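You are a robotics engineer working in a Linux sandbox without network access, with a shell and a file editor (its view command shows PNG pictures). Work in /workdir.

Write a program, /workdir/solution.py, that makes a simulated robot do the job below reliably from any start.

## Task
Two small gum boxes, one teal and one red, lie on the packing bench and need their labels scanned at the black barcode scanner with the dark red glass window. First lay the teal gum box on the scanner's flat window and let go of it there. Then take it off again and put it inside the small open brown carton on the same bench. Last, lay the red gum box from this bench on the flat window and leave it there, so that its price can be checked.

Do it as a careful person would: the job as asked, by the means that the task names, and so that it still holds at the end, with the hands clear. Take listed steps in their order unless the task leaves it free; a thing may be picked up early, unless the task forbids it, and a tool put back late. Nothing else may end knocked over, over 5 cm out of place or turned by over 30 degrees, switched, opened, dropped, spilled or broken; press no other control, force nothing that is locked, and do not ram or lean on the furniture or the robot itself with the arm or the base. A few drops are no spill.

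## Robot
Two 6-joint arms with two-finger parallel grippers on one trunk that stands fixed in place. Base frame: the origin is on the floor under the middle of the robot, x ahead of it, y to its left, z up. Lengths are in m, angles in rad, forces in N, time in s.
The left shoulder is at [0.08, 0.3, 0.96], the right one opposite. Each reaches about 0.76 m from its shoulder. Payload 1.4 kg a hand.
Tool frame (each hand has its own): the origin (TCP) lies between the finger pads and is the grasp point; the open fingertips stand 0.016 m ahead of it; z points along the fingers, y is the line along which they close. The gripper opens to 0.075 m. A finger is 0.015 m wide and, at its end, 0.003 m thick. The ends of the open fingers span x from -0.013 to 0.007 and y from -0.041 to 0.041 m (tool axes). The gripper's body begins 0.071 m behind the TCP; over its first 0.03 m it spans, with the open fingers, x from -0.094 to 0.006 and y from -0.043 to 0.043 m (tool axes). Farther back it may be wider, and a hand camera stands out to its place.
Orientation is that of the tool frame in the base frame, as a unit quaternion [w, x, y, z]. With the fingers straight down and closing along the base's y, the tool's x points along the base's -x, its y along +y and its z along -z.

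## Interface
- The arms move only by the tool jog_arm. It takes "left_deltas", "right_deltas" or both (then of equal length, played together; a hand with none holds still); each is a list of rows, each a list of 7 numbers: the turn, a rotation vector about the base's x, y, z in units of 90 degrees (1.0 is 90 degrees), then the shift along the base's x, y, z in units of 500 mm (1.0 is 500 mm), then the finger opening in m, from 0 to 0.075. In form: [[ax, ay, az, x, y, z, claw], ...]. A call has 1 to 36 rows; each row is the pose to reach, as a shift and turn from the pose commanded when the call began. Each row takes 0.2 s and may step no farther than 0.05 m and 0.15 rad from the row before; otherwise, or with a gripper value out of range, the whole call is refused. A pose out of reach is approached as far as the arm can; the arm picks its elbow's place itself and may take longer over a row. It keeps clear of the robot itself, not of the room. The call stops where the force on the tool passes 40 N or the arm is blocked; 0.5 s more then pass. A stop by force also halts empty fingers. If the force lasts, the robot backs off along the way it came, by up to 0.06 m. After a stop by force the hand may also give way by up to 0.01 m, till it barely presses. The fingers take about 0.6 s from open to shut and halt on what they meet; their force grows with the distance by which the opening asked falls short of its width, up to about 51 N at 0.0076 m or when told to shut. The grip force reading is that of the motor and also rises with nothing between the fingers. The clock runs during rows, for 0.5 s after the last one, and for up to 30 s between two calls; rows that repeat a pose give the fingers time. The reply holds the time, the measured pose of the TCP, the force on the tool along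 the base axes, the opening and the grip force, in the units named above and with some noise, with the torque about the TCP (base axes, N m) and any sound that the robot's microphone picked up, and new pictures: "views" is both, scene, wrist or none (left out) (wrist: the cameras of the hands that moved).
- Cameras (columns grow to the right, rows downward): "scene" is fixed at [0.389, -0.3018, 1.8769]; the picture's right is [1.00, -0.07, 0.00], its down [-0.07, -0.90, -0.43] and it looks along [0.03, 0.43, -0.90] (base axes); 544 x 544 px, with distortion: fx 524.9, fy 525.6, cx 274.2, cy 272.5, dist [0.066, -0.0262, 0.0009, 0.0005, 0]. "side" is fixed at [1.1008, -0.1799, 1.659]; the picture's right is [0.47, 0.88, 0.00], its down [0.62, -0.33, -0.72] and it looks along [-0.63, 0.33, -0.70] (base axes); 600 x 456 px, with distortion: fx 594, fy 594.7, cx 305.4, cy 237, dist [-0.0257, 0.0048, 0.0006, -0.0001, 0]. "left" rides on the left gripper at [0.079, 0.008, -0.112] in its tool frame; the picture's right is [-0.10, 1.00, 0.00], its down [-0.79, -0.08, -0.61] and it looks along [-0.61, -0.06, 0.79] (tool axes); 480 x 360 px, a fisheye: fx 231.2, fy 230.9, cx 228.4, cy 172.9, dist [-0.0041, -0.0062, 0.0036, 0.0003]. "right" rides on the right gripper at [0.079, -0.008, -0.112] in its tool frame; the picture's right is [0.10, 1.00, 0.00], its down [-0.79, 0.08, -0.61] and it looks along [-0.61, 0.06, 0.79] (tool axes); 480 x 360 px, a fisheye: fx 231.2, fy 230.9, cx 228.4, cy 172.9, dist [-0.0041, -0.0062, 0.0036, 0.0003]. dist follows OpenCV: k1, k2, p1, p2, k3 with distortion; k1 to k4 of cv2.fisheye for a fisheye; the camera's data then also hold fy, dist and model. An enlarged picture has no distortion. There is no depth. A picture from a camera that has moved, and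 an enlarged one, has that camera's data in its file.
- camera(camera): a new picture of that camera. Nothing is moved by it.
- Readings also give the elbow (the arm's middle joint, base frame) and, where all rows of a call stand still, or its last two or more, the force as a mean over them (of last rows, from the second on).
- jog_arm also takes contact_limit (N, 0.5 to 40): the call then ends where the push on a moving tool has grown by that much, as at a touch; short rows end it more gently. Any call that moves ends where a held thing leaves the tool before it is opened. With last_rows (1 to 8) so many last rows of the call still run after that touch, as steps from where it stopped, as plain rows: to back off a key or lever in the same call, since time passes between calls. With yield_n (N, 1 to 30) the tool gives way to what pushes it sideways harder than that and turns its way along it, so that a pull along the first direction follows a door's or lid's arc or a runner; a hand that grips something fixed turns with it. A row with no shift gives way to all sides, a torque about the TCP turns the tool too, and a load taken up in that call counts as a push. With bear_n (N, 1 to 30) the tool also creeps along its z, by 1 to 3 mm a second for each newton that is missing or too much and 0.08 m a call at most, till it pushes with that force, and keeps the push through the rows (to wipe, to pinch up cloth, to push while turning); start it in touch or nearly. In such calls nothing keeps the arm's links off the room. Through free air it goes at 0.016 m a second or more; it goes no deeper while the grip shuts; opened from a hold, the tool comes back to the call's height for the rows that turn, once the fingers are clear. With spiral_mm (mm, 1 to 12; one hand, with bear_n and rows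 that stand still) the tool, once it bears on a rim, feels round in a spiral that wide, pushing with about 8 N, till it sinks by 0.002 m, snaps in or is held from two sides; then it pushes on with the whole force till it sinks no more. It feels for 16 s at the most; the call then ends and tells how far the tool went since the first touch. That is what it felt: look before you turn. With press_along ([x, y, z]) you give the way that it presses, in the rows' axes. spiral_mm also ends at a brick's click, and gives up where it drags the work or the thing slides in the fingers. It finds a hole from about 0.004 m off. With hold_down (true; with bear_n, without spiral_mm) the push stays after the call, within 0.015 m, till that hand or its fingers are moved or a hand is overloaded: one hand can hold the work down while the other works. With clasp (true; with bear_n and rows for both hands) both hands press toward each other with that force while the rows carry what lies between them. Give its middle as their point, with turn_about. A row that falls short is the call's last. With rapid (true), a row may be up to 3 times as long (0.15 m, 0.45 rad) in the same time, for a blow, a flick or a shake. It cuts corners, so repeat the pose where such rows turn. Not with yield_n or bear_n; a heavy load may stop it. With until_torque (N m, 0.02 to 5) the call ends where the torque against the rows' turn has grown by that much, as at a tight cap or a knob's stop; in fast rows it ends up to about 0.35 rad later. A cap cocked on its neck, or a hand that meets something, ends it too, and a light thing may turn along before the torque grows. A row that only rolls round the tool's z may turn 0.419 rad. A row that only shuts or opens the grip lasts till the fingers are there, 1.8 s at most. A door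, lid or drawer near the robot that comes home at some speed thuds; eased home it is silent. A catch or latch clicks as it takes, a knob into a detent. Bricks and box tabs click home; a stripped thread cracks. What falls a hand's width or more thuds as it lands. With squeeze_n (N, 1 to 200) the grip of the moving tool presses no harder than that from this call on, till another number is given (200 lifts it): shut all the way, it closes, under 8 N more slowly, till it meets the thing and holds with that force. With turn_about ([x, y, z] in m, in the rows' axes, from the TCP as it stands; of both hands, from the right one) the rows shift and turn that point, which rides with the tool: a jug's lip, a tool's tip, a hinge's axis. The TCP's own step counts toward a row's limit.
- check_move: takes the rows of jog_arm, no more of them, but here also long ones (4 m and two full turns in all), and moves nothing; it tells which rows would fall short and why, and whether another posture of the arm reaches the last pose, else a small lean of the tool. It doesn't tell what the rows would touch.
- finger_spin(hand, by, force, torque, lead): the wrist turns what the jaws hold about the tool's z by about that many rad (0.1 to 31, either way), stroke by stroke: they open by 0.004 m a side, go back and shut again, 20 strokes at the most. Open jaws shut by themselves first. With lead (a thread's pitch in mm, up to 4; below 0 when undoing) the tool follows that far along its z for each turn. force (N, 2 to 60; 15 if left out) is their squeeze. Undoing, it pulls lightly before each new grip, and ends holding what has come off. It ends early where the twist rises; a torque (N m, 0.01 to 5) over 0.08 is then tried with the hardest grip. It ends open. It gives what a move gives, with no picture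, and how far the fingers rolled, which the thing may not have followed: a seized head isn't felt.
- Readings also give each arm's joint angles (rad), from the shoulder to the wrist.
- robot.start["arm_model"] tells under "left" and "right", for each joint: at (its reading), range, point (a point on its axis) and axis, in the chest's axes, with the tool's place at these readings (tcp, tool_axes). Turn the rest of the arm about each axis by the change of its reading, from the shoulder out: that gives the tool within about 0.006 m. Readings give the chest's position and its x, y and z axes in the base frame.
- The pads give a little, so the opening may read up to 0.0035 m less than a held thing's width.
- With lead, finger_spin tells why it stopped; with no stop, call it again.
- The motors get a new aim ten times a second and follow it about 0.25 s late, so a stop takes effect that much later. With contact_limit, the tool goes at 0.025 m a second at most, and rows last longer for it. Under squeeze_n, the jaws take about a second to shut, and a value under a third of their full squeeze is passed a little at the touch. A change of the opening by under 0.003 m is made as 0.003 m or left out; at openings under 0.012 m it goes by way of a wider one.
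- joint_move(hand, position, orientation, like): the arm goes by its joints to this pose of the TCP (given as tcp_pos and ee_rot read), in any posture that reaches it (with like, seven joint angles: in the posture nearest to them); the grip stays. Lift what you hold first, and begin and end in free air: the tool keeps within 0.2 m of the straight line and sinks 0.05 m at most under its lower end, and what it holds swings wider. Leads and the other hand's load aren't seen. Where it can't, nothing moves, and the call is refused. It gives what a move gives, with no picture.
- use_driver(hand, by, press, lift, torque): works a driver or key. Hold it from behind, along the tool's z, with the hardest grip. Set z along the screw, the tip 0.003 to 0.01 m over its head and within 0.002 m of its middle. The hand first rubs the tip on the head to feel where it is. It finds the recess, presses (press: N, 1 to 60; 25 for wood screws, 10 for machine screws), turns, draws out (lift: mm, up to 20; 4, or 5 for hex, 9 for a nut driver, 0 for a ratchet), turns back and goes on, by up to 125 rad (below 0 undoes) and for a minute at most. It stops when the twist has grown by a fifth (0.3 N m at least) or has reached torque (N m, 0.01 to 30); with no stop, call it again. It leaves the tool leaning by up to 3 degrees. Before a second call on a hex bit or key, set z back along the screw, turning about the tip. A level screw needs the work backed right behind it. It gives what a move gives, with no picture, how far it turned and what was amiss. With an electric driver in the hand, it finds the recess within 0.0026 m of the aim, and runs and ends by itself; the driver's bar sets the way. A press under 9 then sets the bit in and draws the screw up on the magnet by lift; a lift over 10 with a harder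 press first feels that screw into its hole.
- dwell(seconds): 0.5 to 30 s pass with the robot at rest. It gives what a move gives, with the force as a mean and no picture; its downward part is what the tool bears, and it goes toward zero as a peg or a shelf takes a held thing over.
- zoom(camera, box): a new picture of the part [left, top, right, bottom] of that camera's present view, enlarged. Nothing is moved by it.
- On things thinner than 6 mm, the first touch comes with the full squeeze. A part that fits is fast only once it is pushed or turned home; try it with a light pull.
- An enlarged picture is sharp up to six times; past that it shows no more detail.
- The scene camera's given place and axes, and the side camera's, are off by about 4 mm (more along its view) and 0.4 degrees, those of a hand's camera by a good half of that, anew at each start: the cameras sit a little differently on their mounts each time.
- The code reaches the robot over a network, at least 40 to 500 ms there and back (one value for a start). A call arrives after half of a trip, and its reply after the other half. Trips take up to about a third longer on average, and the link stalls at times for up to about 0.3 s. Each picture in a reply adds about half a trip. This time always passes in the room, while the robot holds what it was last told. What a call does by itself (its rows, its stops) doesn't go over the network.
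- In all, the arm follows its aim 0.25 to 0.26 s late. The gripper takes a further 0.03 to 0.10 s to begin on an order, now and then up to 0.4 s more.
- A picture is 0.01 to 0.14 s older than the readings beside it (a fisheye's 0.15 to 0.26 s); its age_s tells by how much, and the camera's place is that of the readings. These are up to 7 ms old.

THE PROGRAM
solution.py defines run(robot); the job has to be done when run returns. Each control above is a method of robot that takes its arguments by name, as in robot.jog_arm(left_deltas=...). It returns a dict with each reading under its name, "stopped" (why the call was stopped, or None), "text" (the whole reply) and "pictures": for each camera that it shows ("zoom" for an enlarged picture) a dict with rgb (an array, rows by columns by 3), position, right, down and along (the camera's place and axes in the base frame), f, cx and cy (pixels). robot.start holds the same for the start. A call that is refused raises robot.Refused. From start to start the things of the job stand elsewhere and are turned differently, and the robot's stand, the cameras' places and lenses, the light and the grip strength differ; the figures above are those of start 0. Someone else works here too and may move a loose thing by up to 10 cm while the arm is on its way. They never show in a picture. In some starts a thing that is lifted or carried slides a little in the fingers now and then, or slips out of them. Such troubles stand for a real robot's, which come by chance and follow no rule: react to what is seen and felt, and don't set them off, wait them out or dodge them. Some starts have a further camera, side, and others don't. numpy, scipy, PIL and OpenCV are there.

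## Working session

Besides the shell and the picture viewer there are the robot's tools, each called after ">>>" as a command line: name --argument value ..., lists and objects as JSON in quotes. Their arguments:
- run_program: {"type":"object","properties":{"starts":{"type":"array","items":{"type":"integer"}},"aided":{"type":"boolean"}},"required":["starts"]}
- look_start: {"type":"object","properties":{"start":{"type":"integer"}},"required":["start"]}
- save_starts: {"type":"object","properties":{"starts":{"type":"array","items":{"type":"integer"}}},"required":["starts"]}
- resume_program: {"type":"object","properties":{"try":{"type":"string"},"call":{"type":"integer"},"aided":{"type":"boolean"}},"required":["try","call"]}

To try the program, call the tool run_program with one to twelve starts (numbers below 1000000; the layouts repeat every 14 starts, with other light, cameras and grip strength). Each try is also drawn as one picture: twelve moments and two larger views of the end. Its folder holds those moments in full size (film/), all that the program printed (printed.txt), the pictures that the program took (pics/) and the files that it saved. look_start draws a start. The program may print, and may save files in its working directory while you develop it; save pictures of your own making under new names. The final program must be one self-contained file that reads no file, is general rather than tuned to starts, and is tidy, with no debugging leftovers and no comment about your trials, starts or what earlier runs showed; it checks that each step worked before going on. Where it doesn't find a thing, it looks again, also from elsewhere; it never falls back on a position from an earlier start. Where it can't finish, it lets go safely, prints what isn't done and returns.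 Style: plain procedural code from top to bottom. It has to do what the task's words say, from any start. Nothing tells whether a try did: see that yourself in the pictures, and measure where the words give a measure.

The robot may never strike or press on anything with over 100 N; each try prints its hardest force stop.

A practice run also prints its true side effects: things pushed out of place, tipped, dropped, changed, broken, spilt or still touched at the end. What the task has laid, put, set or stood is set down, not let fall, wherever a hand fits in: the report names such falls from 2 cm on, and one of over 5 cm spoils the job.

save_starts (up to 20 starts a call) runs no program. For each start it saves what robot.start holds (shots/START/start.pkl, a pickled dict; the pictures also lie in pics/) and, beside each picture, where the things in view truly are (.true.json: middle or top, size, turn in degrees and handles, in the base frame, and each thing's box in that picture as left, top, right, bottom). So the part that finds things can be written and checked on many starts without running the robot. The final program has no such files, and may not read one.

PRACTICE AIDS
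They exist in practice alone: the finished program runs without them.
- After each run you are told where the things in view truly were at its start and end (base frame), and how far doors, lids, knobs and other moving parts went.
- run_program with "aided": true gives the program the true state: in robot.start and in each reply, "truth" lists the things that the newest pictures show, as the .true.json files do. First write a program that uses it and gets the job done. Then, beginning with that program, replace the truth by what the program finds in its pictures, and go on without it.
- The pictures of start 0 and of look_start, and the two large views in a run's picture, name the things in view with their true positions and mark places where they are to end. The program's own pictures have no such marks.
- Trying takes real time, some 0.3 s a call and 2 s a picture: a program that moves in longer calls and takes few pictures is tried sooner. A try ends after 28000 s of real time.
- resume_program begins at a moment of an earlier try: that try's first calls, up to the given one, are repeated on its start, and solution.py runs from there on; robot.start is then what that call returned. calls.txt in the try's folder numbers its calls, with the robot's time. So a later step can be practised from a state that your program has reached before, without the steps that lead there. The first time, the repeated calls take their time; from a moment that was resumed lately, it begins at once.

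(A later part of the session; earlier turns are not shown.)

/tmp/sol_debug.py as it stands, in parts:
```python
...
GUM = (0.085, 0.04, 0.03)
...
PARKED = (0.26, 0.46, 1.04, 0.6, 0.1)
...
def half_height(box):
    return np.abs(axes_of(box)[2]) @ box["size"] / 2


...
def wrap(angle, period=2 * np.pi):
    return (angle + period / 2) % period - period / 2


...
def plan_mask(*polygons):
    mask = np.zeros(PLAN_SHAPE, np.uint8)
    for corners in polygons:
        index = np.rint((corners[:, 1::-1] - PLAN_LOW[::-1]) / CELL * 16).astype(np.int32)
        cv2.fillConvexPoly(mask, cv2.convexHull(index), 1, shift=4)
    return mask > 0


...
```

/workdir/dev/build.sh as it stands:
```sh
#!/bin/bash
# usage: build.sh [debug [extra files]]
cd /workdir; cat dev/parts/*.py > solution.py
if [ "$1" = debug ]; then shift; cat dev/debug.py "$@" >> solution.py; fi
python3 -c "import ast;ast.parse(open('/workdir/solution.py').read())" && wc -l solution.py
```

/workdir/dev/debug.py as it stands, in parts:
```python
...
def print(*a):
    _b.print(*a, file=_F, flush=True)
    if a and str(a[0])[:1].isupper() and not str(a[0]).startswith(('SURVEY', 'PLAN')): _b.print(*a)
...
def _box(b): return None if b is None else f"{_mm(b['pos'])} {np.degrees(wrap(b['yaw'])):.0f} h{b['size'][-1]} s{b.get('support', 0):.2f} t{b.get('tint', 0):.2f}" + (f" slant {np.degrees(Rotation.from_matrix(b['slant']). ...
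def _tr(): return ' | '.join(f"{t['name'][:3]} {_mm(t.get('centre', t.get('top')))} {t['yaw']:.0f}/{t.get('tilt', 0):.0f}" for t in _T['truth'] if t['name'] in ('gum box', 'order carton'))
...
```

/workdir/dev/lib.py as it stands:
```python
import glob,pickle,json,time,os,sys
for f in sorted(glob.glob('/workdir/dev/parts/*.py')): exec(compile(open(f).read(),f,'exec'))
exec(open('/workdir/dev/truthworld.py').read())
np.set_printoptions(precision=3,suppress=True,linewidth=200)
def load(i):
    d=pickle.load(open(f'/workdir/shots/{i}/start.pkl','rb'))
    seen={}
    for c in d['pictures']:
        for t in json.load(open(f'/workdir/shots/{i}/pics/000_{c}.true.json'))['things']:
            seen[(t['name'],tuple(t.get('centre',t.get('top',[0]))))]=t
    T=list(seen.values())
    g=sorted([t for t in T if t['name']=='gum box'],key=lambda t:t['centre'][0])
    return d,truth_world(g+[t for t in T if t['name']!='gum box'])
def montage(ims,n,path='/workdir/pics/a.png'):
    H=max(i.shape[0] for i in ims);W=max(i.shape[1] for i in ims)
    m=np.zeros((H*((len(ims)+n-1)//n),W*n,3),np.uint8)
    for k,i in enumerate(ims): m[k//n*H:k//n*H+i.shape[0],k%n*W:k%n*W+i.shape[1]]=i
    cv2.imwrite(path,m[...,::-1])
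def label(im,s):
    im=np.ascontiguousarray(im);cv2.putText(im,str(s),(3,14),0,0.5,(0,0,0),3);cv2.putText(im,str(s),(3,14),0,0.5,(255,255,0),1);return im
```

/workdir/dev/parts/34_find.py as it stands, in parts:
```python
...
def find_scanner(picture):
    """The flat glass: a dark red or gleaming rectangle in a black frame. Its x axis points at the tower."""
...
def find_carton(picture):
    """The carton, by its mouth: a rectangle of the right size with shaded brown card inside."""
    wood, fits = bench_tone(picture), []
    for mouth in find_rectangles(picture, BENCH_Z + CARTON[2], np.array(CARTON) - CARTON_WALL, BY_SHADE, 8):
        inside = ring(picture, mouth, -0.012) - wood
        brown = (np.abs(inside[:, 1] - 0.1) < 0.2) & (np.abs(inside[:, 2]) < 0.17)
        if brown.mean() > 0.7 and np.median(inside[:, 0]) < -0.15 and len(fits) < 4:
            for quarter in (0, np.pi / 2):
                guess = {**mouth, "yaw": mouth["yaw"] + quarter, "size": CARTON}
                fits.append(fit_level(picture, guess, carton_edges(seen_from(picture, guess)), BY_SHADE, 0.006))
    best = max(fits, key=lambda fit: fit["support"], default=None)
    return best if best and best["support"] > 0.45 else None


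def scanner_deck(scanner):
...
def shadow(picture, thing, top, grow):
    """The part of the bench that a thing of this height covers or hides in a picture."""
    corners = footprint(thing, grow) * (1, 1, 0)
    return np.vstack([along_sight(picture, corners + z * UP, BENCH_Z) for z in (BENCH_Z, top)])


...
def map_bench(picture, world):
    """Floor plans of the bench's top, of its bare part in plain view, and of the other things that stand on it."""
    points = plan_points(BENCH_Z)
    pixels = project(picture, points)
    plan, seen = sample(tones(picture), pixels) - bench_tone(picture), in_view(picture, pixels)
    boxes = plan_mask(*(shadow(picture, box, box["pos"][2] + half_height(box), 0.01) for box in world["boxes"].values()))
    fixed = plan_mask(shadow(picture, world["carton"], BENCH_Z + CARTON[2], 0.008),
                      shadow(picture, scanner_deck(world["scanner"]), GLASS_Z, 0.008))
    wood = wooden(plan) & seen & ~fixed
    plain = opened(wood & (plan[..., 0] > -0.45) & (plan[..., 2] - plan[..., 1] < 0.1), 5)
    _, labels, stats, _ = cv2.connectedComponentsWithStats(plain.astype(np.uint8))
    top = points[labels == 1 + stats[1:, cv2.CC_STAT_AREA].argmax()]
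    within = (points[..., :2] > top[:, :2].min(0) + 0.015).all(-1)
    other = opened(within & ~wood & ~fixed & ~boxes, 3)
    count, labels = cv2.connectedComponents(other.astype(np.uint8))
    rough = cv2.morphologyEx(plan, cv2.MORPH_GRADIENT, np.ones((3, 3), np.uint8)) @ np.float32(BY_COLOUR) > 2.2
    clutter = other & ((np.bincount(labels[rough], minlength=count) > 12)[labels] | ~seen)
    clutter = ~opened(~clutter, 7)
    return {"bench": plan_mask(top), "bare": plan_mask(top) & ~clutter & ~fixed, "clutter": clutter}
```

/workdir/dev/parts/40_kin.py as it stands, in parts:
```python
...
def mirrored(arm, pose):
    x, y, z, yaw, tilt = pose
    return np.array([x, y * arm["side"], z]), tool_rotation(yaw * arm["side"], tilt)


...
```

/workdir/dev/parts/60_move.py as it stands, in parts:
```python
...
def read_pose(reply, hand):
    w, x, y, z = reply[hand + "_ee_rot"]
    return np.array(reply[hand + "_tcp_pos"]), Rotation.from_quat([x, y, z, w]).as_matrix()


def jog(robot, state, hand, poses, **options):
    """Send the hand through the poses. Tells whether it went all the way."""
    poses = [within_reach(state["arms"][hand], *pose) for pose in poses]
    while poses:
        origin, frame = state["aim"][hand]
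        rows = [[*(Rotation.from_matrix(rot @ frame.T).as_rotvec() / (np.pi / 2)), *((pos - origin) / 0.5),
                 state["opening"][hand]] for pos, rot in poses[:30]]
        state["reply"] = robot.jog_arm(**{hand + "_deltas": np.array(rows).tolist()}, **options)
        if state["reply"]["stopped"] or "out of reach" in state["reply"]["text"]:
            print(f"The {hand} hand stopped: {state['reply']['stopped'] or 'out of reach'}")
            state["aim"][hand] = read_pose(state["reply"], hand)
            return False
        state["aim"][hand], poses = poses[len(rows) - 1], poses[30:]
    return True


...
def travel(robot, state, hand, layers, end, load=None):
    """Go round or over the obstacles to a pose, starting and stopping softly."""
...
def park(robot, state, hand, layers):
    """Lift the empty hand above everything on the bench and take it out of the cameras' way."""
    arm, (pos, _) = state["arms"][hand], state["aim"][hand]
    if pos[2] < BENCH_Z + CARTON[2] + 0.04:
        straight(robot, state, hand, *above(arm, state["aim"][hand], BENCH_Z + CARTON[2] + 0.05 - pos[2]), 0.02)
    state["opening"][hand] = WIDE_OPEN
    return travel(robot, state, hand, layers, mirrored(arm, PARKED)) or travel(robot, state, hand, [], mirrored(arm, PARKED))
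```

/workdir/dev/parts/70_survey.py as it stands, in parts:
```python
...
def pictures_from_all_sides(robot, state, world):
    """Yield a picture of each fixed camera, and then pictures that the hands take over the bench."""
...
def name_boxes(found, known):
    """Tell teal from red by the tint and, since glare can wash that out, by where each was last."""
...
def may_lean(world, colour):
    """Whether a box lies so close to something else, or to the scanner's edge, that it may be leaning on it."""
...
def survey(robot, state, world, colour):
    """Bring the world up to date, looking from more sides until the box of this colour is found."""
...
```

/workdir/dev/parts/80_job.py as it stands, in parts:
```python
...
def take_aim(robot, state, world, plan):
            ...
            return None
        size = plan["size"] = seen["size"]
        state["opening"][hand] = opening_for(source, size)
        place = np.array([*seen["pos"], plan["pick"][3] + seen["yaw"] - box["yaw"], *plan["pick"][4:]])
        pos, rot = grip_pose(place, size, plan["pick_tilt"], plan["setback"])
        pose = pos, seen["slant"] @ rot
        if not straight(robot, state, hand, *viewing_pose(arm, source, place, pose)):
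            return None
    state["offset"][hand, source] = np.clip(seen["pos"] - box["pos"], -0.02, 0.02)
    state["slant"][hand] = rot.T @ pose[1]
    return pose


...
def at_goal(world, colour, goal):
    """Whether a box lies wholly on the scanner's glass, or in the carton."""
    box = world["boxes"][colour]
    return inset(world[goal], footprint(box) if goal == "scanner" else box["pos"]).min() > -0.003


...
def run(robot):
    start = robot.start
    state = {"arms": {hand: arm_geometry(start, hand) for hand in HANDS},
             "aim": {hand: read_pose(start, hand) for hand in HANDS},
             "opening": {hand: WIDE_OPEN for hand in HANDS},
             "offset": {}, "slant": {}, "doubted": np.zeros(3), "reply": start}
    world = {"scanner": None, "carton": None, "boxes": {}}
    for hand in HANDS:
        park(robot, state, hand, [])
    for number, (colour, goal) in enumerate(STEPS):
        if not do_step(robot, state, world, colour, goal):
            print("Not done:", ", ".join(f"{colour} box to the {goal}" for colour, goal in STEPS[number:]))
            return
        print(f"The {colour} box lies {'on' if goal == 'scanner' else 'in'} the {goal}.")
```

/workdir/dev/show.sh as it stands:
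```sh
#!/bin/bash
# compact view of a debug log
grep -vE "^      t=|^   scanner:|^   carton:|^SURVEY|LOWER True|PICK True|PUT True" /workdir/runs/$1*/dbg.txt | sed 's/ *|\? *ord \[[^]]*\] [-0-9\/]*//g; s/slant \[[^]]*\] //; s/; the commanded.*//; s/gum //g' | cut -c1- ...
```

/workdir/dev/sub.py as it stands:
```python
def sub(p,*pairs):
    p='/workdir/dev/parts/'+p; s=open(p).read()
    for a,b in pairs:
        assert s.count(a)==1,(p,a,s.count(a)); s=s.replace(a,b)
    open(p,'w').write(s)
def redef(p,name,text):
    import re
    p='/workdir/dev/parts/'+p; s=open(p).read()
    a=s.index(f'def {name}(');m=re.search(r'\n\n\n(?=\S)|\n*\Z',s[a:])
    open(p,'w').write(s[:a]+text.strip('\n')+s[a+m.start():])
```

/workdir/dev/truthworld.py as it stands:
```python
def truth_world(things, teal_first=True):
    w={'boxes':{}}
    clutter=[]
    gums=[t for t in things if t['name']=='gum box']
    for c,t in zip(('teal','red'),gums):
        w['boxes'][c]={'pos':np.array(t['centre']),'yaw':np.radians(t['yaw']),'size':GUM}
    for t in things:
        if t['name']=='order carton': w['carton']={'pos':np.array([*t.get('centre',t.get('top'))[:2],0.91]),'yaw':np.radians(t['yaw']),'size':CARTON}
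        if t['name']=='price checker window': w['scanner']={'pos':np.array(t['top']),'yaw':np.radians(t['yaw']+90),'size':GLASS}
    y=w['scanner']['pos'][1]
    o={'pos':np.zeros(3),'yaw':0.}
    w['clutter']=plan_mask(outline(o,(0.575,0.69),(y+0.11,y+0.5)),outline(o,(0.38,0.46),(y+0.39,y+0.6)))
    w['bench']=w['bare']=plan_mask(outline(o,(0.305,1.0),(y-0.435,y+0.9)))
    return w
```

>>> resume_program --try "012_start40" --call 35 --aided true

```text
start 40: the program ran to its end; ended at 396 s after 182 calls; force stops 0; side effects: none; picture: runs/020_start40/film.png
truly, at the start (base frame, m): gum box middle [0.34, 0.111, 0.875], turned 153.0 degrees; price checker window top [0.772, 0.235, 0.9], turned -86.0 degrees; order carton top [0.52, -0.093, 0.863], turned -90.0 degrees; gum box middle [0.473, 0.183, 0.875], turned -165.0 degrees; order carton middle [0.52, -0.093, 0.91], turned -90.0 degrees; turkish delight box middle [0.63, 0.43, 0.88], turned -90.0 degrees; biscuit pack middle [0.42, 0.7, 0.891], turned -90.0 degrees; turkish delight box middle [0.63, 0.63, 0.88], turned -90.0 degrees; date coder power switch middle [0.803, 0.46, 0.886], turned to 0.0 degrees (shut 0.0, open 90.0)
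truly, at the end (base frame, m): gum box middle [0.51, -0.092, 0.879], turned 179.0 degrees; price checker window top [0.772, 0.235, 0.9], turned -86.0 degrees; order carton top [0.52, -0.093, 0.863], turned -90.0 degrees; gum box middle [0.771, 0.244, 0.915], turned 176.0 degrees; biscuit pack middle [0.42, 0.7, 0.891], turned -90.0 degrees; turkish delight box middle [0.63, 0.43, 0.88], turned -90.0 degrees; turkish delight box middle [0.63, 0.63, 0.88], turned -90.0 degrees
truly, parts that move: date coder power switch turns from 0 (shut) to 90 (open) degrees: 0 at the start, 0 to 0 on the way, 0 at the end; date coder lever turns from 42 (shut) to -3 (open) degrees: 42 at the start, 42 to 42 on the way, 42 at the end; label scale print key slides from 0 (shut) to 2 (open) mm: -0 at the start, -0 to -0 on the way, -0 at the end; tape feeder tape roll turns from 0 (shut) to 360 (open) degrees: 0 at the start, 0 to 0 on the way, 0 at the end; tape feeder lever turns from 0 (shut) to 70 (open) degrees: -0 at the start, -0 to -0 on the way, -0 at the end
The teal box is not where it was seen.
The teal box is not where it was seen.
The teal box lies on the scanner.
The left hand stopped: stopped in row 7 (left hand): the held thing left the tool; the commanded pose is now the measured one
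The teal box lies in the carton.
The red box lies on the scanner.
```

>>> resume_program --try "012_start41" --call 49 --aided true

```text
start 41: the program ran to its end; ended at 485 s after 157 calls; force stops 0; side effects: none; picture: runs/021_start41/film.png
truly, at the start (base frame, m): gum box middle [0.352, 0.071, 0.875], turned 173.0 degrees; price checker window top [0.772, 0.185, 0.9], turned -86.0 degrees; order carton top [0.449, -0.143, 0.863], turned -162.0 degrees; gum box middle [0.45, 0.157, 0.875], turned -136.0 degrees; order carton middle [0.449, -0.143, 0.91], turned -162.0 degrees; turkish delight box middle [0.63, 0.38, 0.88], turned -90.0 degrees; biscuit pack middle [0.42, 0.65, 0.891], turned -90.0 degrees; turkish delight box middle [0.63, 0.58, 0.88], turned -90.0 degrees; date coder power switch middle [0.803, 0.41, 0.886], turned to 0.0 degrees (shut 0.0, open 90.0)
truly, at the end (base frame, m): gum box middle [0.438, -0.156, 0.879], turned 20.0 degrees; price checker window top [0.772, 0.185, 0.9], turned -86.0 degrees; order carton top [0.451, -0.139, 0.863], turned -162.0 degrees; gum box middle [0.772, 0.192, 0.915], turned -6.0 degrees; biscuit pack middle [0.42, 0.65, 0.891], turned -90.0 degrees; order carton middle [0.451, -0.139, 0.91], turned -162.0 degrees; turkish delight box middle [0.63, 0.38, 0.88], turned -90.0 degrees; turkish delight box middle [0.63, 0.58, 0.88], turned -90.0 degrees
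truly, parts that move: date coder power switch turns from 0 (shut) to 90 (open) degrees: 0 at the start, 0 to 0 on the way, 0 at the end; label scale print key slides from 0 (shut) to 2 (open) mm: -0 at the start, -0 to -0 on the way, -0 at the end; date coder lever turns from 42 (shut) to -3 (open) degrees: 42 at the start, 42 to 42 on the way, 42 at the end; tape feeder tape roll turns from 0 (shut) to 360 (open) degrees: 0 at the start, 0 to 0 on the way, 0 at the end; tape feeder lever turns from 0 (shut) to 70 (open) degrees: -0 at the start, -0 to -0 on the way, -0 at the end
The teal box is not where it was seen.
The teal box lies on the scanner.
The teal box is not where it was seen.
The teal box lies in the carton.
The red box is not where it was seen.
The red box lies on the scanner.
```

```bash
cd /workdir && ls runs | tail -7 && dev/show.sh 021 | head -70; echo; dev/show.sh 020 | head -16
```

```text
015_start4
016_start28
017_start29
018_start34
019_start35
020_start40
021_start41
   teal: [372  82 875] 172 h0.03 s0.93 t-0.41 
   red: [434  66 875] 84 h0.03 s0.91 t0.65 
   truth [367  81 890] 172/22 | [427  65 875] -96/180
PLAN teal left bench->scanner cost 5.4 s 0.012 pick -8/52 prsl [-0. -0.  0.  0.] put [773 201 915] -5/64
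   LOOK #3 [376  79 903] 172 h0.04 s0.74 t-0.54 shift [ 3 -3 28] 0  truth [367  81 890] 172/22 | [427  65 875] -96/180
The teal box is not where it was seen.
   PICK False
   teal: [372  82 875] 172 h0.03 s0.93 t-0.41 
   red: [434  66 875] 84 h0.03 s0.91 t0.66 
   truth [367  81 890] 172/22 | [427  65 875] -96/180
PLAN teal left bench->scanner cost 5.4 s 0.012 pick -8/52 prsl [-0. -0.  0.  0.] put [773 201 915] -5/64
   LOOK #7 [375  77 903] 170 h0.04 s0.75 t-0.53 shift [ 3 -5 28] -2  truth [367  81 890] 172/22 | [427  65 875] -96/180
   LOOK #8 [376  79 906] 173 h0.04 s0.75 t-0.49 shift [1 2 8] 3  truth [367  81 890] 172/22 | [427  65 875] -96/180
   LOOK #9 [759 201 925] -6 h0.04 s0.79 t-0.50 shift [-17   1  -2] -1  truth [750 203 915] 174/0 | [426  65 875] -96/180
   teal: [756 204 915] 176 h0.03 s0.97 t-0.47 
   red: [434  67 875] 84 h0.03 s0.91 t0.70 
   truth [750 203 915] 174/0 | [426  65 875] -96/180
The teal box lies on the scanner.
PLAN teal left scanner->bench cost 8.5 s 0.024 pick -4/58 prsl [-0. -0.  0.  0.] put [360 160 875] -90/48
   LOOK #11 [751 201 919] 177 h0.03 s0.98 t-0.50 shift [-8 -1 -8] 1  truth [750 203 915] 174/0 | [426  65 875] -96/180
   LOOK #12 [753 199 920] 176 h0.03 s0.98 t-0.50 shift [ 2 -1  1] -1  truth [750 203 915] 174/0 | [426  65 875] -96/180
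   LOOK #13 [369 151 873] -89 h0.03 s0.96 t-0.52 shift [  6  -5 -22] 1  truth [370 153 875] 90/0 | [426  65 875] -96/180
   teal: [378 154 875] 90 h0.03 s0.91 t-0.46 
   red: [434  67 875] 84 h0.03 s0.91 t0.69 
   truth [370 153 875] 90/0 | [426  65 875] -96/180
PLAN teal right bench->carton cost 3.2 s 0.0 pick 90/32 prsl [0. 0. 0. 0.] put [ 433 -140  878] 19/32
   LOOK #15 [363 167 888] 89 h0.03 s0.86 t-0.55 shift [-15  13  13] -1  truth [370 153 875] 90/0 | [426  65 875] -96/180
The teal box is not where it was seen.
   PICK False
   teal: [378 154 875] 90 h0.03 s0.91 t-0.46 
   red: [434  67 875] 84 h0.03 s0.91 t0.70 
   truth [370 153 875] 90/0 | [426  65 875] -96/180
PLAN teal right bench->carton cost 3.2 s 0.0 pick 90/32 prsl [0. 0. 0. 0.] put [ 436 -149  878] 18/24
   LOOK #17 [364 167 888] 89 h0.03 s0.87 t-0.55 shift [-14  12  13] -1  truth [370 153 875] 90/0 | [426  65 875] -96/180
   LOOK #18 [363 166 888] 89 h0.03 s0.88 t-0.61 shift [-1  0  0] 0  truth [370 153 875] 90/0 | [426  65 875] -96/180
   LOOK #19 [ 447 -138  960] 106 h0.1 s0.80 t0.28 shift [  4 -11  -8] -2  truth [ 431 -146 1001] 20/9 | [426  65 875] -96/180
   LOOK #20 [ 451 -146  886] 18 h0.03 s0.64 t0.28 shift [20  8  8] -0  truth [ 438 -156  879] 20/0 | [426  65 875] -96/180
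   teal: [ 445 -154  878] 20 h0.03 s0.89 t-0.46 
   red: [434  67 875] 84 h0.03 s0.91 t0.70 
   truth [ 438 -156  879] 20/0 | [426  65 875] -96/180
The teal box lies in the carton.
PLAN red left bench->scanner cost 3.9 s 0.024 pick -96/48 prsl [-0. -0.  0.  0.] put [773 196 915] -5/61
   LOOK #22 [425  61 874] 85 h0.03 s0.98 t1.21 shift [-12  -3 -21] 1  truth [ 438 -156  879] 20/0 | [426  65 875] -96/180
The red box is not where it was seen.
   PICK False
   teal: [ 445 -154  878] 20 h0.03 s0.89 t-0.46 
   red: [434  67 875] 84 h0.03 s0.91 t0.69 
   truth [ 438 -156  879] 20/0 | [426  65 875] -96/180
PLAN red left bench->scanner cost 3.9 s 0.024 pick -96/48 prsl [-0. -0.  0.  0.] put [773 196 915] -5/61
   LOOK #24 [425  61 874] 85 h0.03 s0.98 t1.21 shift [-12  -2 -21] 1  truth [ 438 -156  879] 20/0 | [426  65 875] -96/180
   LOOK #25 [425  59 873] 85 h0.03 s0.98 t1.20 shift [ 0 -2 -1] 0  truth [ 438 -156  879] 20/0 | [426  65 875] -96/180
   LOOK #26 [774 188 921] -5 h0.03 s0.95 t1.03 shift [ 4 -3  1] -0  truth [ 438 -156  879] 20/0 | [772 192 915] -6/180
   teal: [ 445 -154  878] 20 h0.03 s0.89 t-0.46 
   red: [778 192 915] 173 h0.03 s0.94 t1.14 
   truth [ 438 -156  879] 20/0 | [772 192 915] -6/180
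The red box lies on the scanner.

   teal: [561 389 899] -5 h0.03 s0.84 t-0.66 SLOPE [-40.   3.] 
   red: [536 273 875] 4 h0.03 s0.90 t0.80 
   truth [549 391 899] 176/39 | [523 274 875] -177/0
PLAN teal left bench->bench cost 7.5 s 0.0 pick -5/8 prsl [-40.   3.   0.   0.] put [500 380 875] 15/8
   LOOK #2 [567 387 907] -2 h0.03 s0.61 t-0.58 SLOPE [-40.   3.] shift [ 5 -3  8] 2  truth [549 391 899] 176/39 | [523 274 875] -177/0
The teal box is not where it was seen.
   PICK False
   teal: [561 389 900] -5 h0.03 s0.84 t-0.67 SLOPE [-40.   3.] 
   red: [536 273 875] 4 h0.03 s0.90 t0.80 
   truth [549 391 899] 176/39 | [523 274 875] -177/0
PLAN teal left bench->bench cost 7.5 s 0.0 pick -5/8 prsl [-40.   3.   0.   0.] put [500 380 875] 15/8
   LOOK #5 [568 385 907] -3 h0.03 s0.62 t-0.58 SLOPE [-40.   3.] shift [ 6 -4  7] 2  truth [549 391 899] 176/39 | [523 274 875] -177/0
   LOOK #6 [567 385 907] -5 h0.03 s0.58 t-0.61 SLOPE [-40.   3.] shift [ 0 -1  0] -2  truth [549 391 899] 176/39 | [523 274 875] -177/0
   LOOK #7 [483 370 873] 14 h0.03 s0.90 t-0.46 shift [-23  -5  -9] -1  truth [485 373 875] -165/0 | [523 274 875] -177/0
   teal: [497 371 875] 16 h0.03 s0.88 t-0.40 
   red: [536 273 875] 4 h0.03 s0.90 t0.81 
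```

```bash
cd /workdir && python3 - <<'E'
exec(open('dev/sub.py').read())
sub('80_job.py',('''    state["offset"][hand, source] = np.clip(seen["pos"] - box["pos"], -0.02, 0.02)
''','''    if seen["support"] > 0.82:
        state["offset"][hand, source] = np.clip(seen["pos"] - box["pos"], -0.02, 0.02)
'''),('''        print(f"The {colour} box lies {'on' if goal == 'scanner' else 'in'} the {goal}.")
''','''        print(f"The {colour} box lies {'on' if goal == 'scanner' else 'in'} the {goal}.")
    if "teal" not in world["boxes"] or not at_goal(world, "teal", "carton"):
        print("Not done: the teal box is no longer seen in the carton.")
'''))
sub('60_move.py',('''        state["reply"] = robot.jog_arm(**{hand + "_deltas": np.array(rows).tolist()}, **options)
        if state["reply"]["stopped"] or "out of reach" in state["reply"]["text"]:
            print(f"The {hand} hand stopped: {state['reply']['stopped'] or 'out of reach'}")
            state["aim"][hand] = read_pose(state["reply"], hand)
''','''        try:
            reply = state["reply"] = robot.jog_arm(**{hand + "_deltas": np.array(rows).tolist()}, **options)
        except robot.Refused as refusal:
            print(f"A move of the {hand} hand was refused: {refusal}")
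            return False
        if reply["stopped"] or "out of reach" in reply["text"]:
            print(f"The {hand} hand stopped: {reply['stopped'] or 'out of reach'}")
            state["aim"][hand] = read_pose(reply, hand)
'''),('''    return travel(robot, state, hand, layers, mirrored(arm, PARKED)) or travel(robot, state, hand, [], mirrored(arm, PARKED))
''','''    home = mirrored(arm, PARKED)
    return travel(robot, state, hand, layers, home) or travel(robot, state, hand, [], home)
'''))
sub('34_find.py',('''    boxes = plan_mask(*(shadow(picture, box, box["pos"][2] + half_height(box), 0.01) for box in world["boxes"].values()))
''','''    boxes = plan_mask(*(shadow(picture, box, box["pos"][2] + half_height(box), 0.01)
                        for box in world["boxes"].values()))
'''))
E
cat > dev/exp_blind.py <<'E'

# experiment: the fixed cameras find no boxes until the first transfer; tests the lookouts
_fb = find_boxes
_BL = {"on": True}
def find_boxes(picture, world):
    if _BL["on"] and picture.get("model") != "fisheye": return []
    r = _fb(picture, world)
    print("   found in", picture.get("model"), len(_LOG) - 1, [_box(b) for b in r], _tr())
    return r
_ds = do_step
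def do_step(robot, state, world, colour, goal):
    for picture in pictures_from_all_sides(robot, state, world if "bench" in world or survey(robot, state, world, colour) else world):
        find_boxes(picture, world)
        if picture.get("model") == "fisheye":
            print("   carton", _box(find_carton(picture)), "scanner", _box(find_scanner(picture)))
    return False
E
dev/build.sh debug dev/exp_blind.py; awk 'length>120{print FILENAME": "FNR}' dev/parts/*.py
```

```text
1215 solution.py
```

>>> run_program --starts '[4,6,9]' --aided true

```text
start 4: the program ran to its end; ended at 88 s after 30 calls; force stops 0; side effects: none; picture: runs/022_start4/film.png
truly, at the start (base frame, m): gum box middle [0.402, -0.066, 0.875], turned 46.0 degrees; price checker window top [0.772, 0.085, 0.9], turned -86.0 degrees; order carton top [0.444, -0.267, 0.863], turned -84.0 degrees; gum box middle [0.532, -0.068, 0.875], turned 77.0 degrees; biscuit pack middle [0.42, 0.55, 0.891], turned -90.0 degrees; order carton middle [0.444, -0.267, 0.91], turned -84.0 degrees; turkish delight box middle [0.63, 0.28, 0.88], turned -90.0 degrees; turkish delight box middle [0.63, 0.48, 0.88], turned -90.0 degrees
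truly, at the end (base frame, m): gum box middle [0.402, -0.066, 0.875], turned 46.0 degrees; price checker window top [0.772, 0.085, 0.9], turned -86.0 degrees; order carton top [0.444, -0.267, 0.863], turned -84.0 degrees; gum box middle [0.532, -0.068, 0.875], turned 77.0 degrees; biscuit pack middle [0.42, 0.55, 0.891], turned -90.0 degrees; order carton middle [0.444, -0.267, 0.91], turned -84.0 degrees; hazelnut spread tub middle [0.42, 0.75, 0.88], turned -90.0 degrees; turkish delight box middle [0.63, 0.48, 0.88], turned -90.0 degrees; turkish delight box middle [0.63, 0.28, 0.88], turned -90.0 degrees; open coffee pouch middle [0.65, 0.67, 0.875], turned -90.0 degrees
truly, parts that move: date coder power switch turns from 0 (shut) to 90 (open) degrees: 0 at the start, 0 to 0 on the way, 0 at the end; date coder lever turns from 42 (shut) to -3 (open) degrees: 42 at the start, 42 to 42 on the way, 42 at the end; tape feeder lever turns from 0 (shut) to 70 (open) degrees: -0 at the start, -0 to -0 on the way, -0 at the end
Not done: teal box to the scanner, teal box to the carton, red box to the scanner

start 6: the program ran to its end; ended at 85 s after 29 calls; force stops 0; side effects: none; picture: runs/022_start6/film.png
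truly, at the start (base frame, m): gum box middle [0.35, 0.166, 0.875], turned -74.0 degrees; price checker window top [0.772, 0.285, 0.9], turned -86.0 degrees; order carton top [0.519, -0.037, 0.863], turned -129.0 degrees; gum box middle [0.486, 0.288, 0.875], turned 70.0 degrees; order carton middle [0.519, -0.037, 0.91], turned -129.0 degrees; turkish delight box middle [0.63, 0.48, 0.88], turned -90.0 degrees; turkish delight box middle [0.63, 0.68, 0.88], turned -90.0 degrees
truly, at the end (base frame, m): gum box middle [0.35, 0.166, 0.875], turned -74.0 degrees; price checker window top [0.772, 0.285, 0.9], turned -86.0 degrees; order carton top [0.519, -0.037, 0.863], turned -129.0 degrees; gum box middle [0.486, 0.288, 0.875], turned 70.0 degrees; biscuit pack middle [0.42, 0.75, 0.891], turned -90.0 degrees; turkish delight box middle [0.63, 0.48, 0.88], turned -90.0 degrees
truly, parts that move: date coder power switch turns from 0 (shut) to 90 (open) degrees: 0 at the start, 0 to 0 on the way, 0 at the end
Not done: teal box to the scanner, teal box to the carton, red box to the scanner

start 9: the program ran to its end; ended at 79 s after 29 calls; force stops 0; side effects: none; picture: runs/022_start9/film.png
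truly, at the start (base frame, m): gum box middle [0.359, 0.058, 0.875], turned -23.0 degrees; price checker window top [0.772, 0.185, 0.9], turned -86.0 degrees; order carton top [0.388, -0.157, 0.863], turned -2.0 degrees; gum box middle [0.516, 0.032, 0.875], turned 169.0 degrees; order carton middle [0.388, -0.157, 0.91], turned -2.0 degrees; turkish delight box middle [0.63, 0.38, 0.88], turned -90.0 degrees; biscuit pack middle [0.42, 0.65, 0.891], turned -90.0 degrees; turkish delight box middle [0.63, 0.58, 0.88], turned -90.0 degrees; date coder power switch middle [0.803, 0.41, 0.886], turned to 0.0 degrees (shut 0.0, open 90.0)
truly, at the end (base frame, m): gum box middle [0.359, 0.058, 0.875], turned -23.0 degrees; price checker window top [0.772, 0.185, 0.9], turned -86.0 degrees; order carton top [0.388, -0.157, 0.863], turned -2.0 degrees; gum box middle [0.516, 0.032, 0.875], turned 169.0 degrees; biscuit pack middle [0.42, 0.65, 0.891], turned -90.0 degrees; order carton middle [0.388, -0.157, 0.91], turned -2.0 degrees; turkish delight box middle [0.63, 0.38, 0.88], turned -90.0 degrees; turkish delight box middle [0.63, 0.58, 0.88], turned -90.0 degrees; hazelnut spread tub middle [0.42, 0.85, 0.88], turned -90.0 degrees
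truly, parts that move: date coder power switch turns from 0 (shut) to 90 (open) degrees: 0 at the start, 0 to 0 on the way, 0 at the end; tape feeder lever turns from 0 (shut) to 70 (open) degrees: -0 at the start, -0 to -0 on the way, -0 at the end
Not done: teal box to the scanner, teal box to the carton, red box to the scanner
```

```bash
cd /workdir && for s in 4 6 9; do echo == $s; grep -E "found in|   carton [\[N]|No clear|^   (teal|red):" runs/022_start$s/dbg.txt | sed 's/ *|\? *ord \[[^]]*\] [-0-9\/]*//g; s/gum //g' | cut -c1-190; done; python3 - <<'E'
exec(open('/workdir/dev/lib.py').read())
L=pickle.load(open('/workdir/runs/022_start9/log.pkl','rb'))
ims=[label(l['pic']['rgb'].copy(),f"{i} {l['cam']}") for i,l in enumerate(L) if l['cam'] in('left','right')][-6:]
montage(ims,3)
E
```

```text
== 4
   found in fisheye 2 ['[528 -68 875] 66 h0.03 s0.69 t0.93'] [402 -66 875] 46/0 | [532 -68 875] 77/0
   found in fisheye 3 ['[525 -62 875] 74 h0.03 s0.90 t1.08', '[399 -63 875] 48 h0.03 s0.89 t-0.44'] [402 -66 875] 46/0 | [532 -68 875] 77/0
   teal: [399 -63 875] 48 h0.03 s0.89 t-0.44 
   red: [528 -68 875] 66 h0.03 s0.69 t0.93 
   found in fisheye 6 ['[528 -68 875] 66 h0.03 s0.72 t0.94'] [402 -66 875] 46/0 | [532 -68 875] 77/0
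   carton [692 354 960] -96 h0.1 s0.73 t0.00 scanner None
   found in fisheye 7 ['[525 -62 875] 74 h0.03 s0.90 t1.08', '[399 -63 875] 48 h0.03 s0.88 t-0.43'] [402 -66 875] 46/0 | [532 -68 875] 77/0
   carton [ 429 -264  960] -175 h0.1 s0.71 t0.00 scanner None
   found in fisheye 8 ['[401 -53 875] 43 h0.03 s0.84 t-0.47', '[529 -62 875] 73 h0.03 s0.84 t0.97'] [402 -66 875] 46/0 | [532 -68 875] 77/0
   carton [694 336 960] 86 h0.1 s0.66 t0.00 scanner [786  51 900] -6 h0.15 s0.66 t0.00
   found in fisheye 9 ['[530 -64 875] 76 h0.03 s0.89 t0.91', '[401 -65 875] 49 h0.03 s0.83 t-0.49'] [402 -66 875] 46/0 | [532 -68 875] 77/0
   carton [ 780 -393  960] 168 h0.1 s0.59 t0.00 scanner [759  93 900] 4 h0.15 s0.56 t0.00
   found in fisheye 10 ['[529 -50 875] 76 h0.03 s0.84 t0.97'] [402 -66 875] 46/0 | [532 -68 875] 77/0
   carton None scanner [776  86 900] 1 h0.15 s0.69 t0.00
   found in fisheye 11 ['[529 -70 875] 78 h0.03 s0.84 t0.98'] [402 -66 875] 46/0 | [532 -68 875] 77/0
   carton None scanner [759  87 900] 6 h0.15 s0.78 t0.00
== 6
   found in fisheye 2 ['[338 165 875] 108 h0.03 s0.82 t-0.45', '[462 285 875] 72 h0.03 s0.81 t1.11'] [350 166 875] -74/0 | [486 288 875] 70/0
   teal: [338 165 875] 108 h0.03 s0.82 t-0.45 
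   red: [462 285 875] 72 h0.03 s0.81 t1.11 
   found in fisheye 5 ['[338 165 875] 108 h0.03 s0.82 t-0.44', '[462 286 875] 72 h0.03 s0.81 t1.05'] [350 166 875] -74/0 | [486 288 875] 70/0
   carton [497 -30 960] 49 h0.1 s0.64 t0.00 scanner None
   found in fisheye 6 ['[351 141 875] 104 h0.03 s0.88 t-0.45'] [350 166 875] -74/0 | [486 288 875] 70/0
   carton [502 -49 960] 46 h0.1 s0.77 t0.00 scanner None
   found in fisheye 7 [] [350 166 875] -74/0 | [486 288 875] 70/0
   carton [515 -37 960] -126 h0.1 s0.80 t0.00 scanner [708 283 900] 4 h0.15 s0.80 t0.00
   found in fisheye 8 ['[487 263 875] 68 h0.03 s0.90 t1.03', '[352 160 875] 104 h0.03 s0.90 t-0.45'] [350 166 875] -74/0 | [486 288 875] 70/0
   carton [519 -57 960] 138 h0.1 s0.68 t0.00 scanner None
   found in fisheye 9 [] [350 166 875] -74/0 | [486 288 875] 70/0
   carton None scanner [752 283 900] 5 h0.15 s0.62 t0.00
   found in fisheye 10 [] [350 166 875] -74/0 | [486 288 875] 70/0
   carton [ 675 -372  960] 176 h0.1 s0.58 t0.00 scanner None
== 9
   found in fisheye 2 ['[494  40 875] 168 h0.03 s0.82 t1.09', '[346  63 875] 156 h0.03 s0.77 t-0.59'] [359  58 875] -23/0 | [516  32 875] 169/0
   teal: [346  63 875] 156 h0.03 s0.77 t-0.59 
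   red: [494  40 875] 168 h0.03 s0.82 t1.09 
   found in fisheye 5 ['[494  41 875] 168 h0.03 s0.81 t1.09', '[346  63 875] 156 h0.03 s0.77 t-0.58'] [359  58 875] -23/0 | [516  32 875] 169/0
   carton None scanner None
   found in fisheye 6 ['[521  31 875] 172 h0.03 s0.90 t0.99', '[363  53 875] 158 h0.03 s0.80 t-0.46'] [359  58 875] -23/0 | [516  32 875] 169/0
   carton [ 393 -159  960] -2 h0.1 s0.77 t0.00 scanner None
   found in fisheye 7 ['[501  37 875] 168 h0.03 s0.83 t1.04'] [359  58 875] -23/0 | [516  32 875] 169/0
   carton [380  16 960] 89 h0.1 s0.61 t0.00 scanner None
   found in fisheye 8 ['[522  30 875] 168 h0.03 s0.89 t0.86', '[365  53 875] 158 h0.03 s0.81 t-0.52'] [359  58 875] -23/0 | [516  32 875] 169/0
   carton [ 393 -158  960] 179 h0.1 s0.77 t0.00 scanner None
   found in fisheye 9 ['[504  35 875] 170 h0.03 s0.74 t0.78'] [359  58 875] -23/0 | [516  32 875] 169/0
   carton None scanner [729 173 900] 4 h0.15 s0.68 t0.00
   found in fisheye 10 ['[535  25 875] 170 h0.03 s0.71 t0.70'] [359  58 875] -23/0 | [516  32 875] 169/0
   carton [ 777 -437  960] 91 h0.1 s0.60 t0.00 scanner [780 184 900] 4 h0.15 s0.81 t0.00
```

View /workdir/pics/a.png

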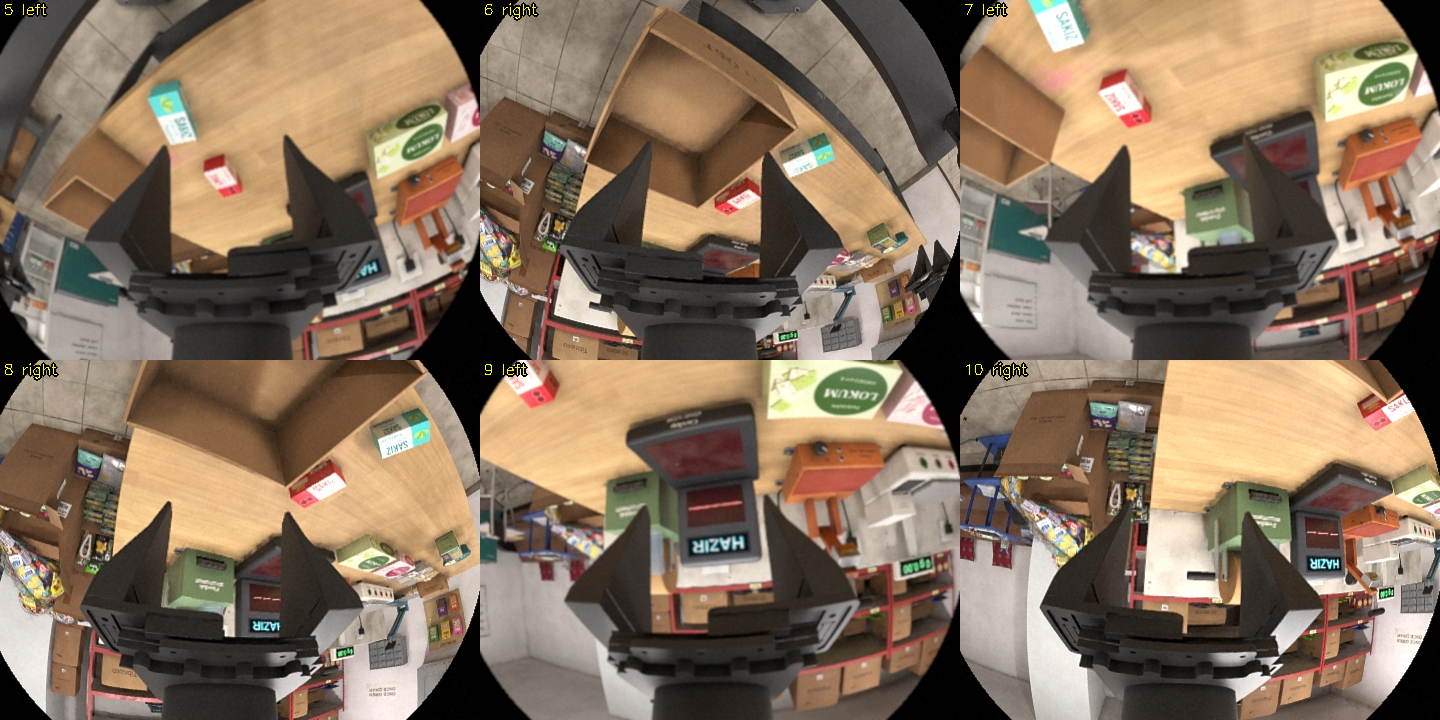

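```bash
cd /workdir && python3 - <<'E'
exec(open('dev/sub.py').read())
sub('34_find.py',('''    best = max(fits, key=lambda fit: fit["support"], default=None)
    return best if best and best["support"] > 0.45 else None
''','''    best = max(fits, key=lambda fit: fit["support"], default=None)
    least_support = 0.75 if picture.get("model") == "fisheye" else 0.45
    return best if best and best["support"] > least_support else None
'''))
E
cat > dev/t7.py <<'E'
exec(open('/workdir/dev/lib.py').read())
a,b,cam=int(sys.argv[1]),int(sys.argv[2]),sys.argv[3]
rows=[]
for i in range(a,b):
    if not os.path.exists(f'/workdir/shots/{i}'): continue
    d,T=load(i)
    if cam not in d['pictures']: continue
    p=d['pictures'][cam];w={'boxes':{},'scanner':find_scanner(p),'carton':find_carton(p)}
    if not(w['scanner'] and w['carton']): print(i,'MISSING',bool(w['scanner']),bool(w['carton']),flush=True);continue
    w.update(map_bench(p,w));f=find_boxes(p,w);w['boxes']=name_boxes(f,{});w.update(map_bench(p,w))
    e=lambda u,v:np.linalg.norm((u['pos']-v['pos'])[:2])*1000
    es=[e(w['scanner'],T['scanner']),e(w['carton'],T['carton'])]+[e(w['boxes'][c],T['boxes'][c]) if c in w['boxes'] else 999 for c in('teal','red')]
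    bad=max(es)>22 or len(f)!=2 or any(x['size']!=GUM for x in f) or abs(wrap(w['carton']['yaw']-T['carton']['yaw'],np.pi/2))>.1
    lean=[c for c in w['boxes'] if may_lean(w,c)]
    rows.append([*es,w['scanner']['support'],w['carton']['support'],min([x['support'] for x in f],default=0),w['boxes'].get('teal',{}).get('tint',0),w['boxes'].get('red',{}).get('tint',0)])
    if bad or lean: print(i,np.round(es),len(f),[(x['size'][2],round(x['support'],2),round(x['tint'],2)) for x in f],lean,flush=True)
rows=np.array(rows);print(len(rows),'max',rows.max(0),'\nmin',rows.min(0))
E
(OMP_NUM_THREADS=1 python3 dev/t7.py 0 40 scene > /tmp/a.txt &  OMP_NUM_THREADS=1 python3 dev/t7.py 40 80 scene > /tmp/b.txt; wait); cat /tmp/a.txt /tmp/b.txt
```

```text
6 [  5.   3.   3. 999.] 1 [(0.03, np.float64(0.89), np.float64(-0.54))] []
20 [  4.   1.   2. 999.] 1 [(0.03, np.float64(0.93), np.float64(-0.45))] []
36 [7. 5. 6. 6.] 2 [(0.03, np.float64(0.92), np.float64(1.1)), (0.03, np.float64(0.82), np.float64(-0.48))] ['red']
40 max [ 18.037  16.635  16.763 999.      0.904   0.96    0.926   0.078   1.17 ] 
min [ 3.2    1.329  1.645  2.232  0.737  0.822  0.708 -0.536  0.   ]
45 [7. 2. 3. 5.] 2 [(0.03, np.float64(0.92), np.float64(-0.43)), (0.03, np.float64(0.85), np.float64(0.46))] ['red']
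48 [5. 6. 8. 4.] 2 [(0.03, np.float64(0.94), np.float64(-0.48)), (0.04, np.float64(0.71), np.float64(0.98))] []
50 [12. 10. 11. 12.] 2 [(0.03, np.float64(0.93), np.float64(-0.42)), (0.03, np.float64(0.9), np.float64(0.69))] ['red']
62 [6. 4. 8. 9.] 2 [(0.03, np.float64(0.94), np.float64(-0.48)), (0.04, np.float64(0.73), np.float64(0.95))] []
64 [1. 2. 3. 3.] 2 [(0.03, np.float64(0.91), np.float64(0.92)), (0.03, np.float64(0.91), np.float64(-0.39))] ['red']
76 [ 12.  12.  15. 999.] 1 [(0.03, np.float64(0.89), np.float64(-0.45))] []
78 [8. 5. 4. 6.] 2 [(0.03, np.float64(0.94), np.float64(1.05)), (0.03, np.float64(0.79), np.float64(-0.38))] ['red']
40 max [ 17.334  14.324  16.501 999.      0.888   0.94    0.912  -0.017   1.083] 
min [ 1.419  0.815  1.932  0.077  0.713  0.828  0.695 -0.664  0.   ]
```

```bash
cd /workdir && dev/build.sh && python3 -m pyflakes solution.py 2>&1 | head
```

```text
1159 solution.py
python3.13: No module named pyflakes
```

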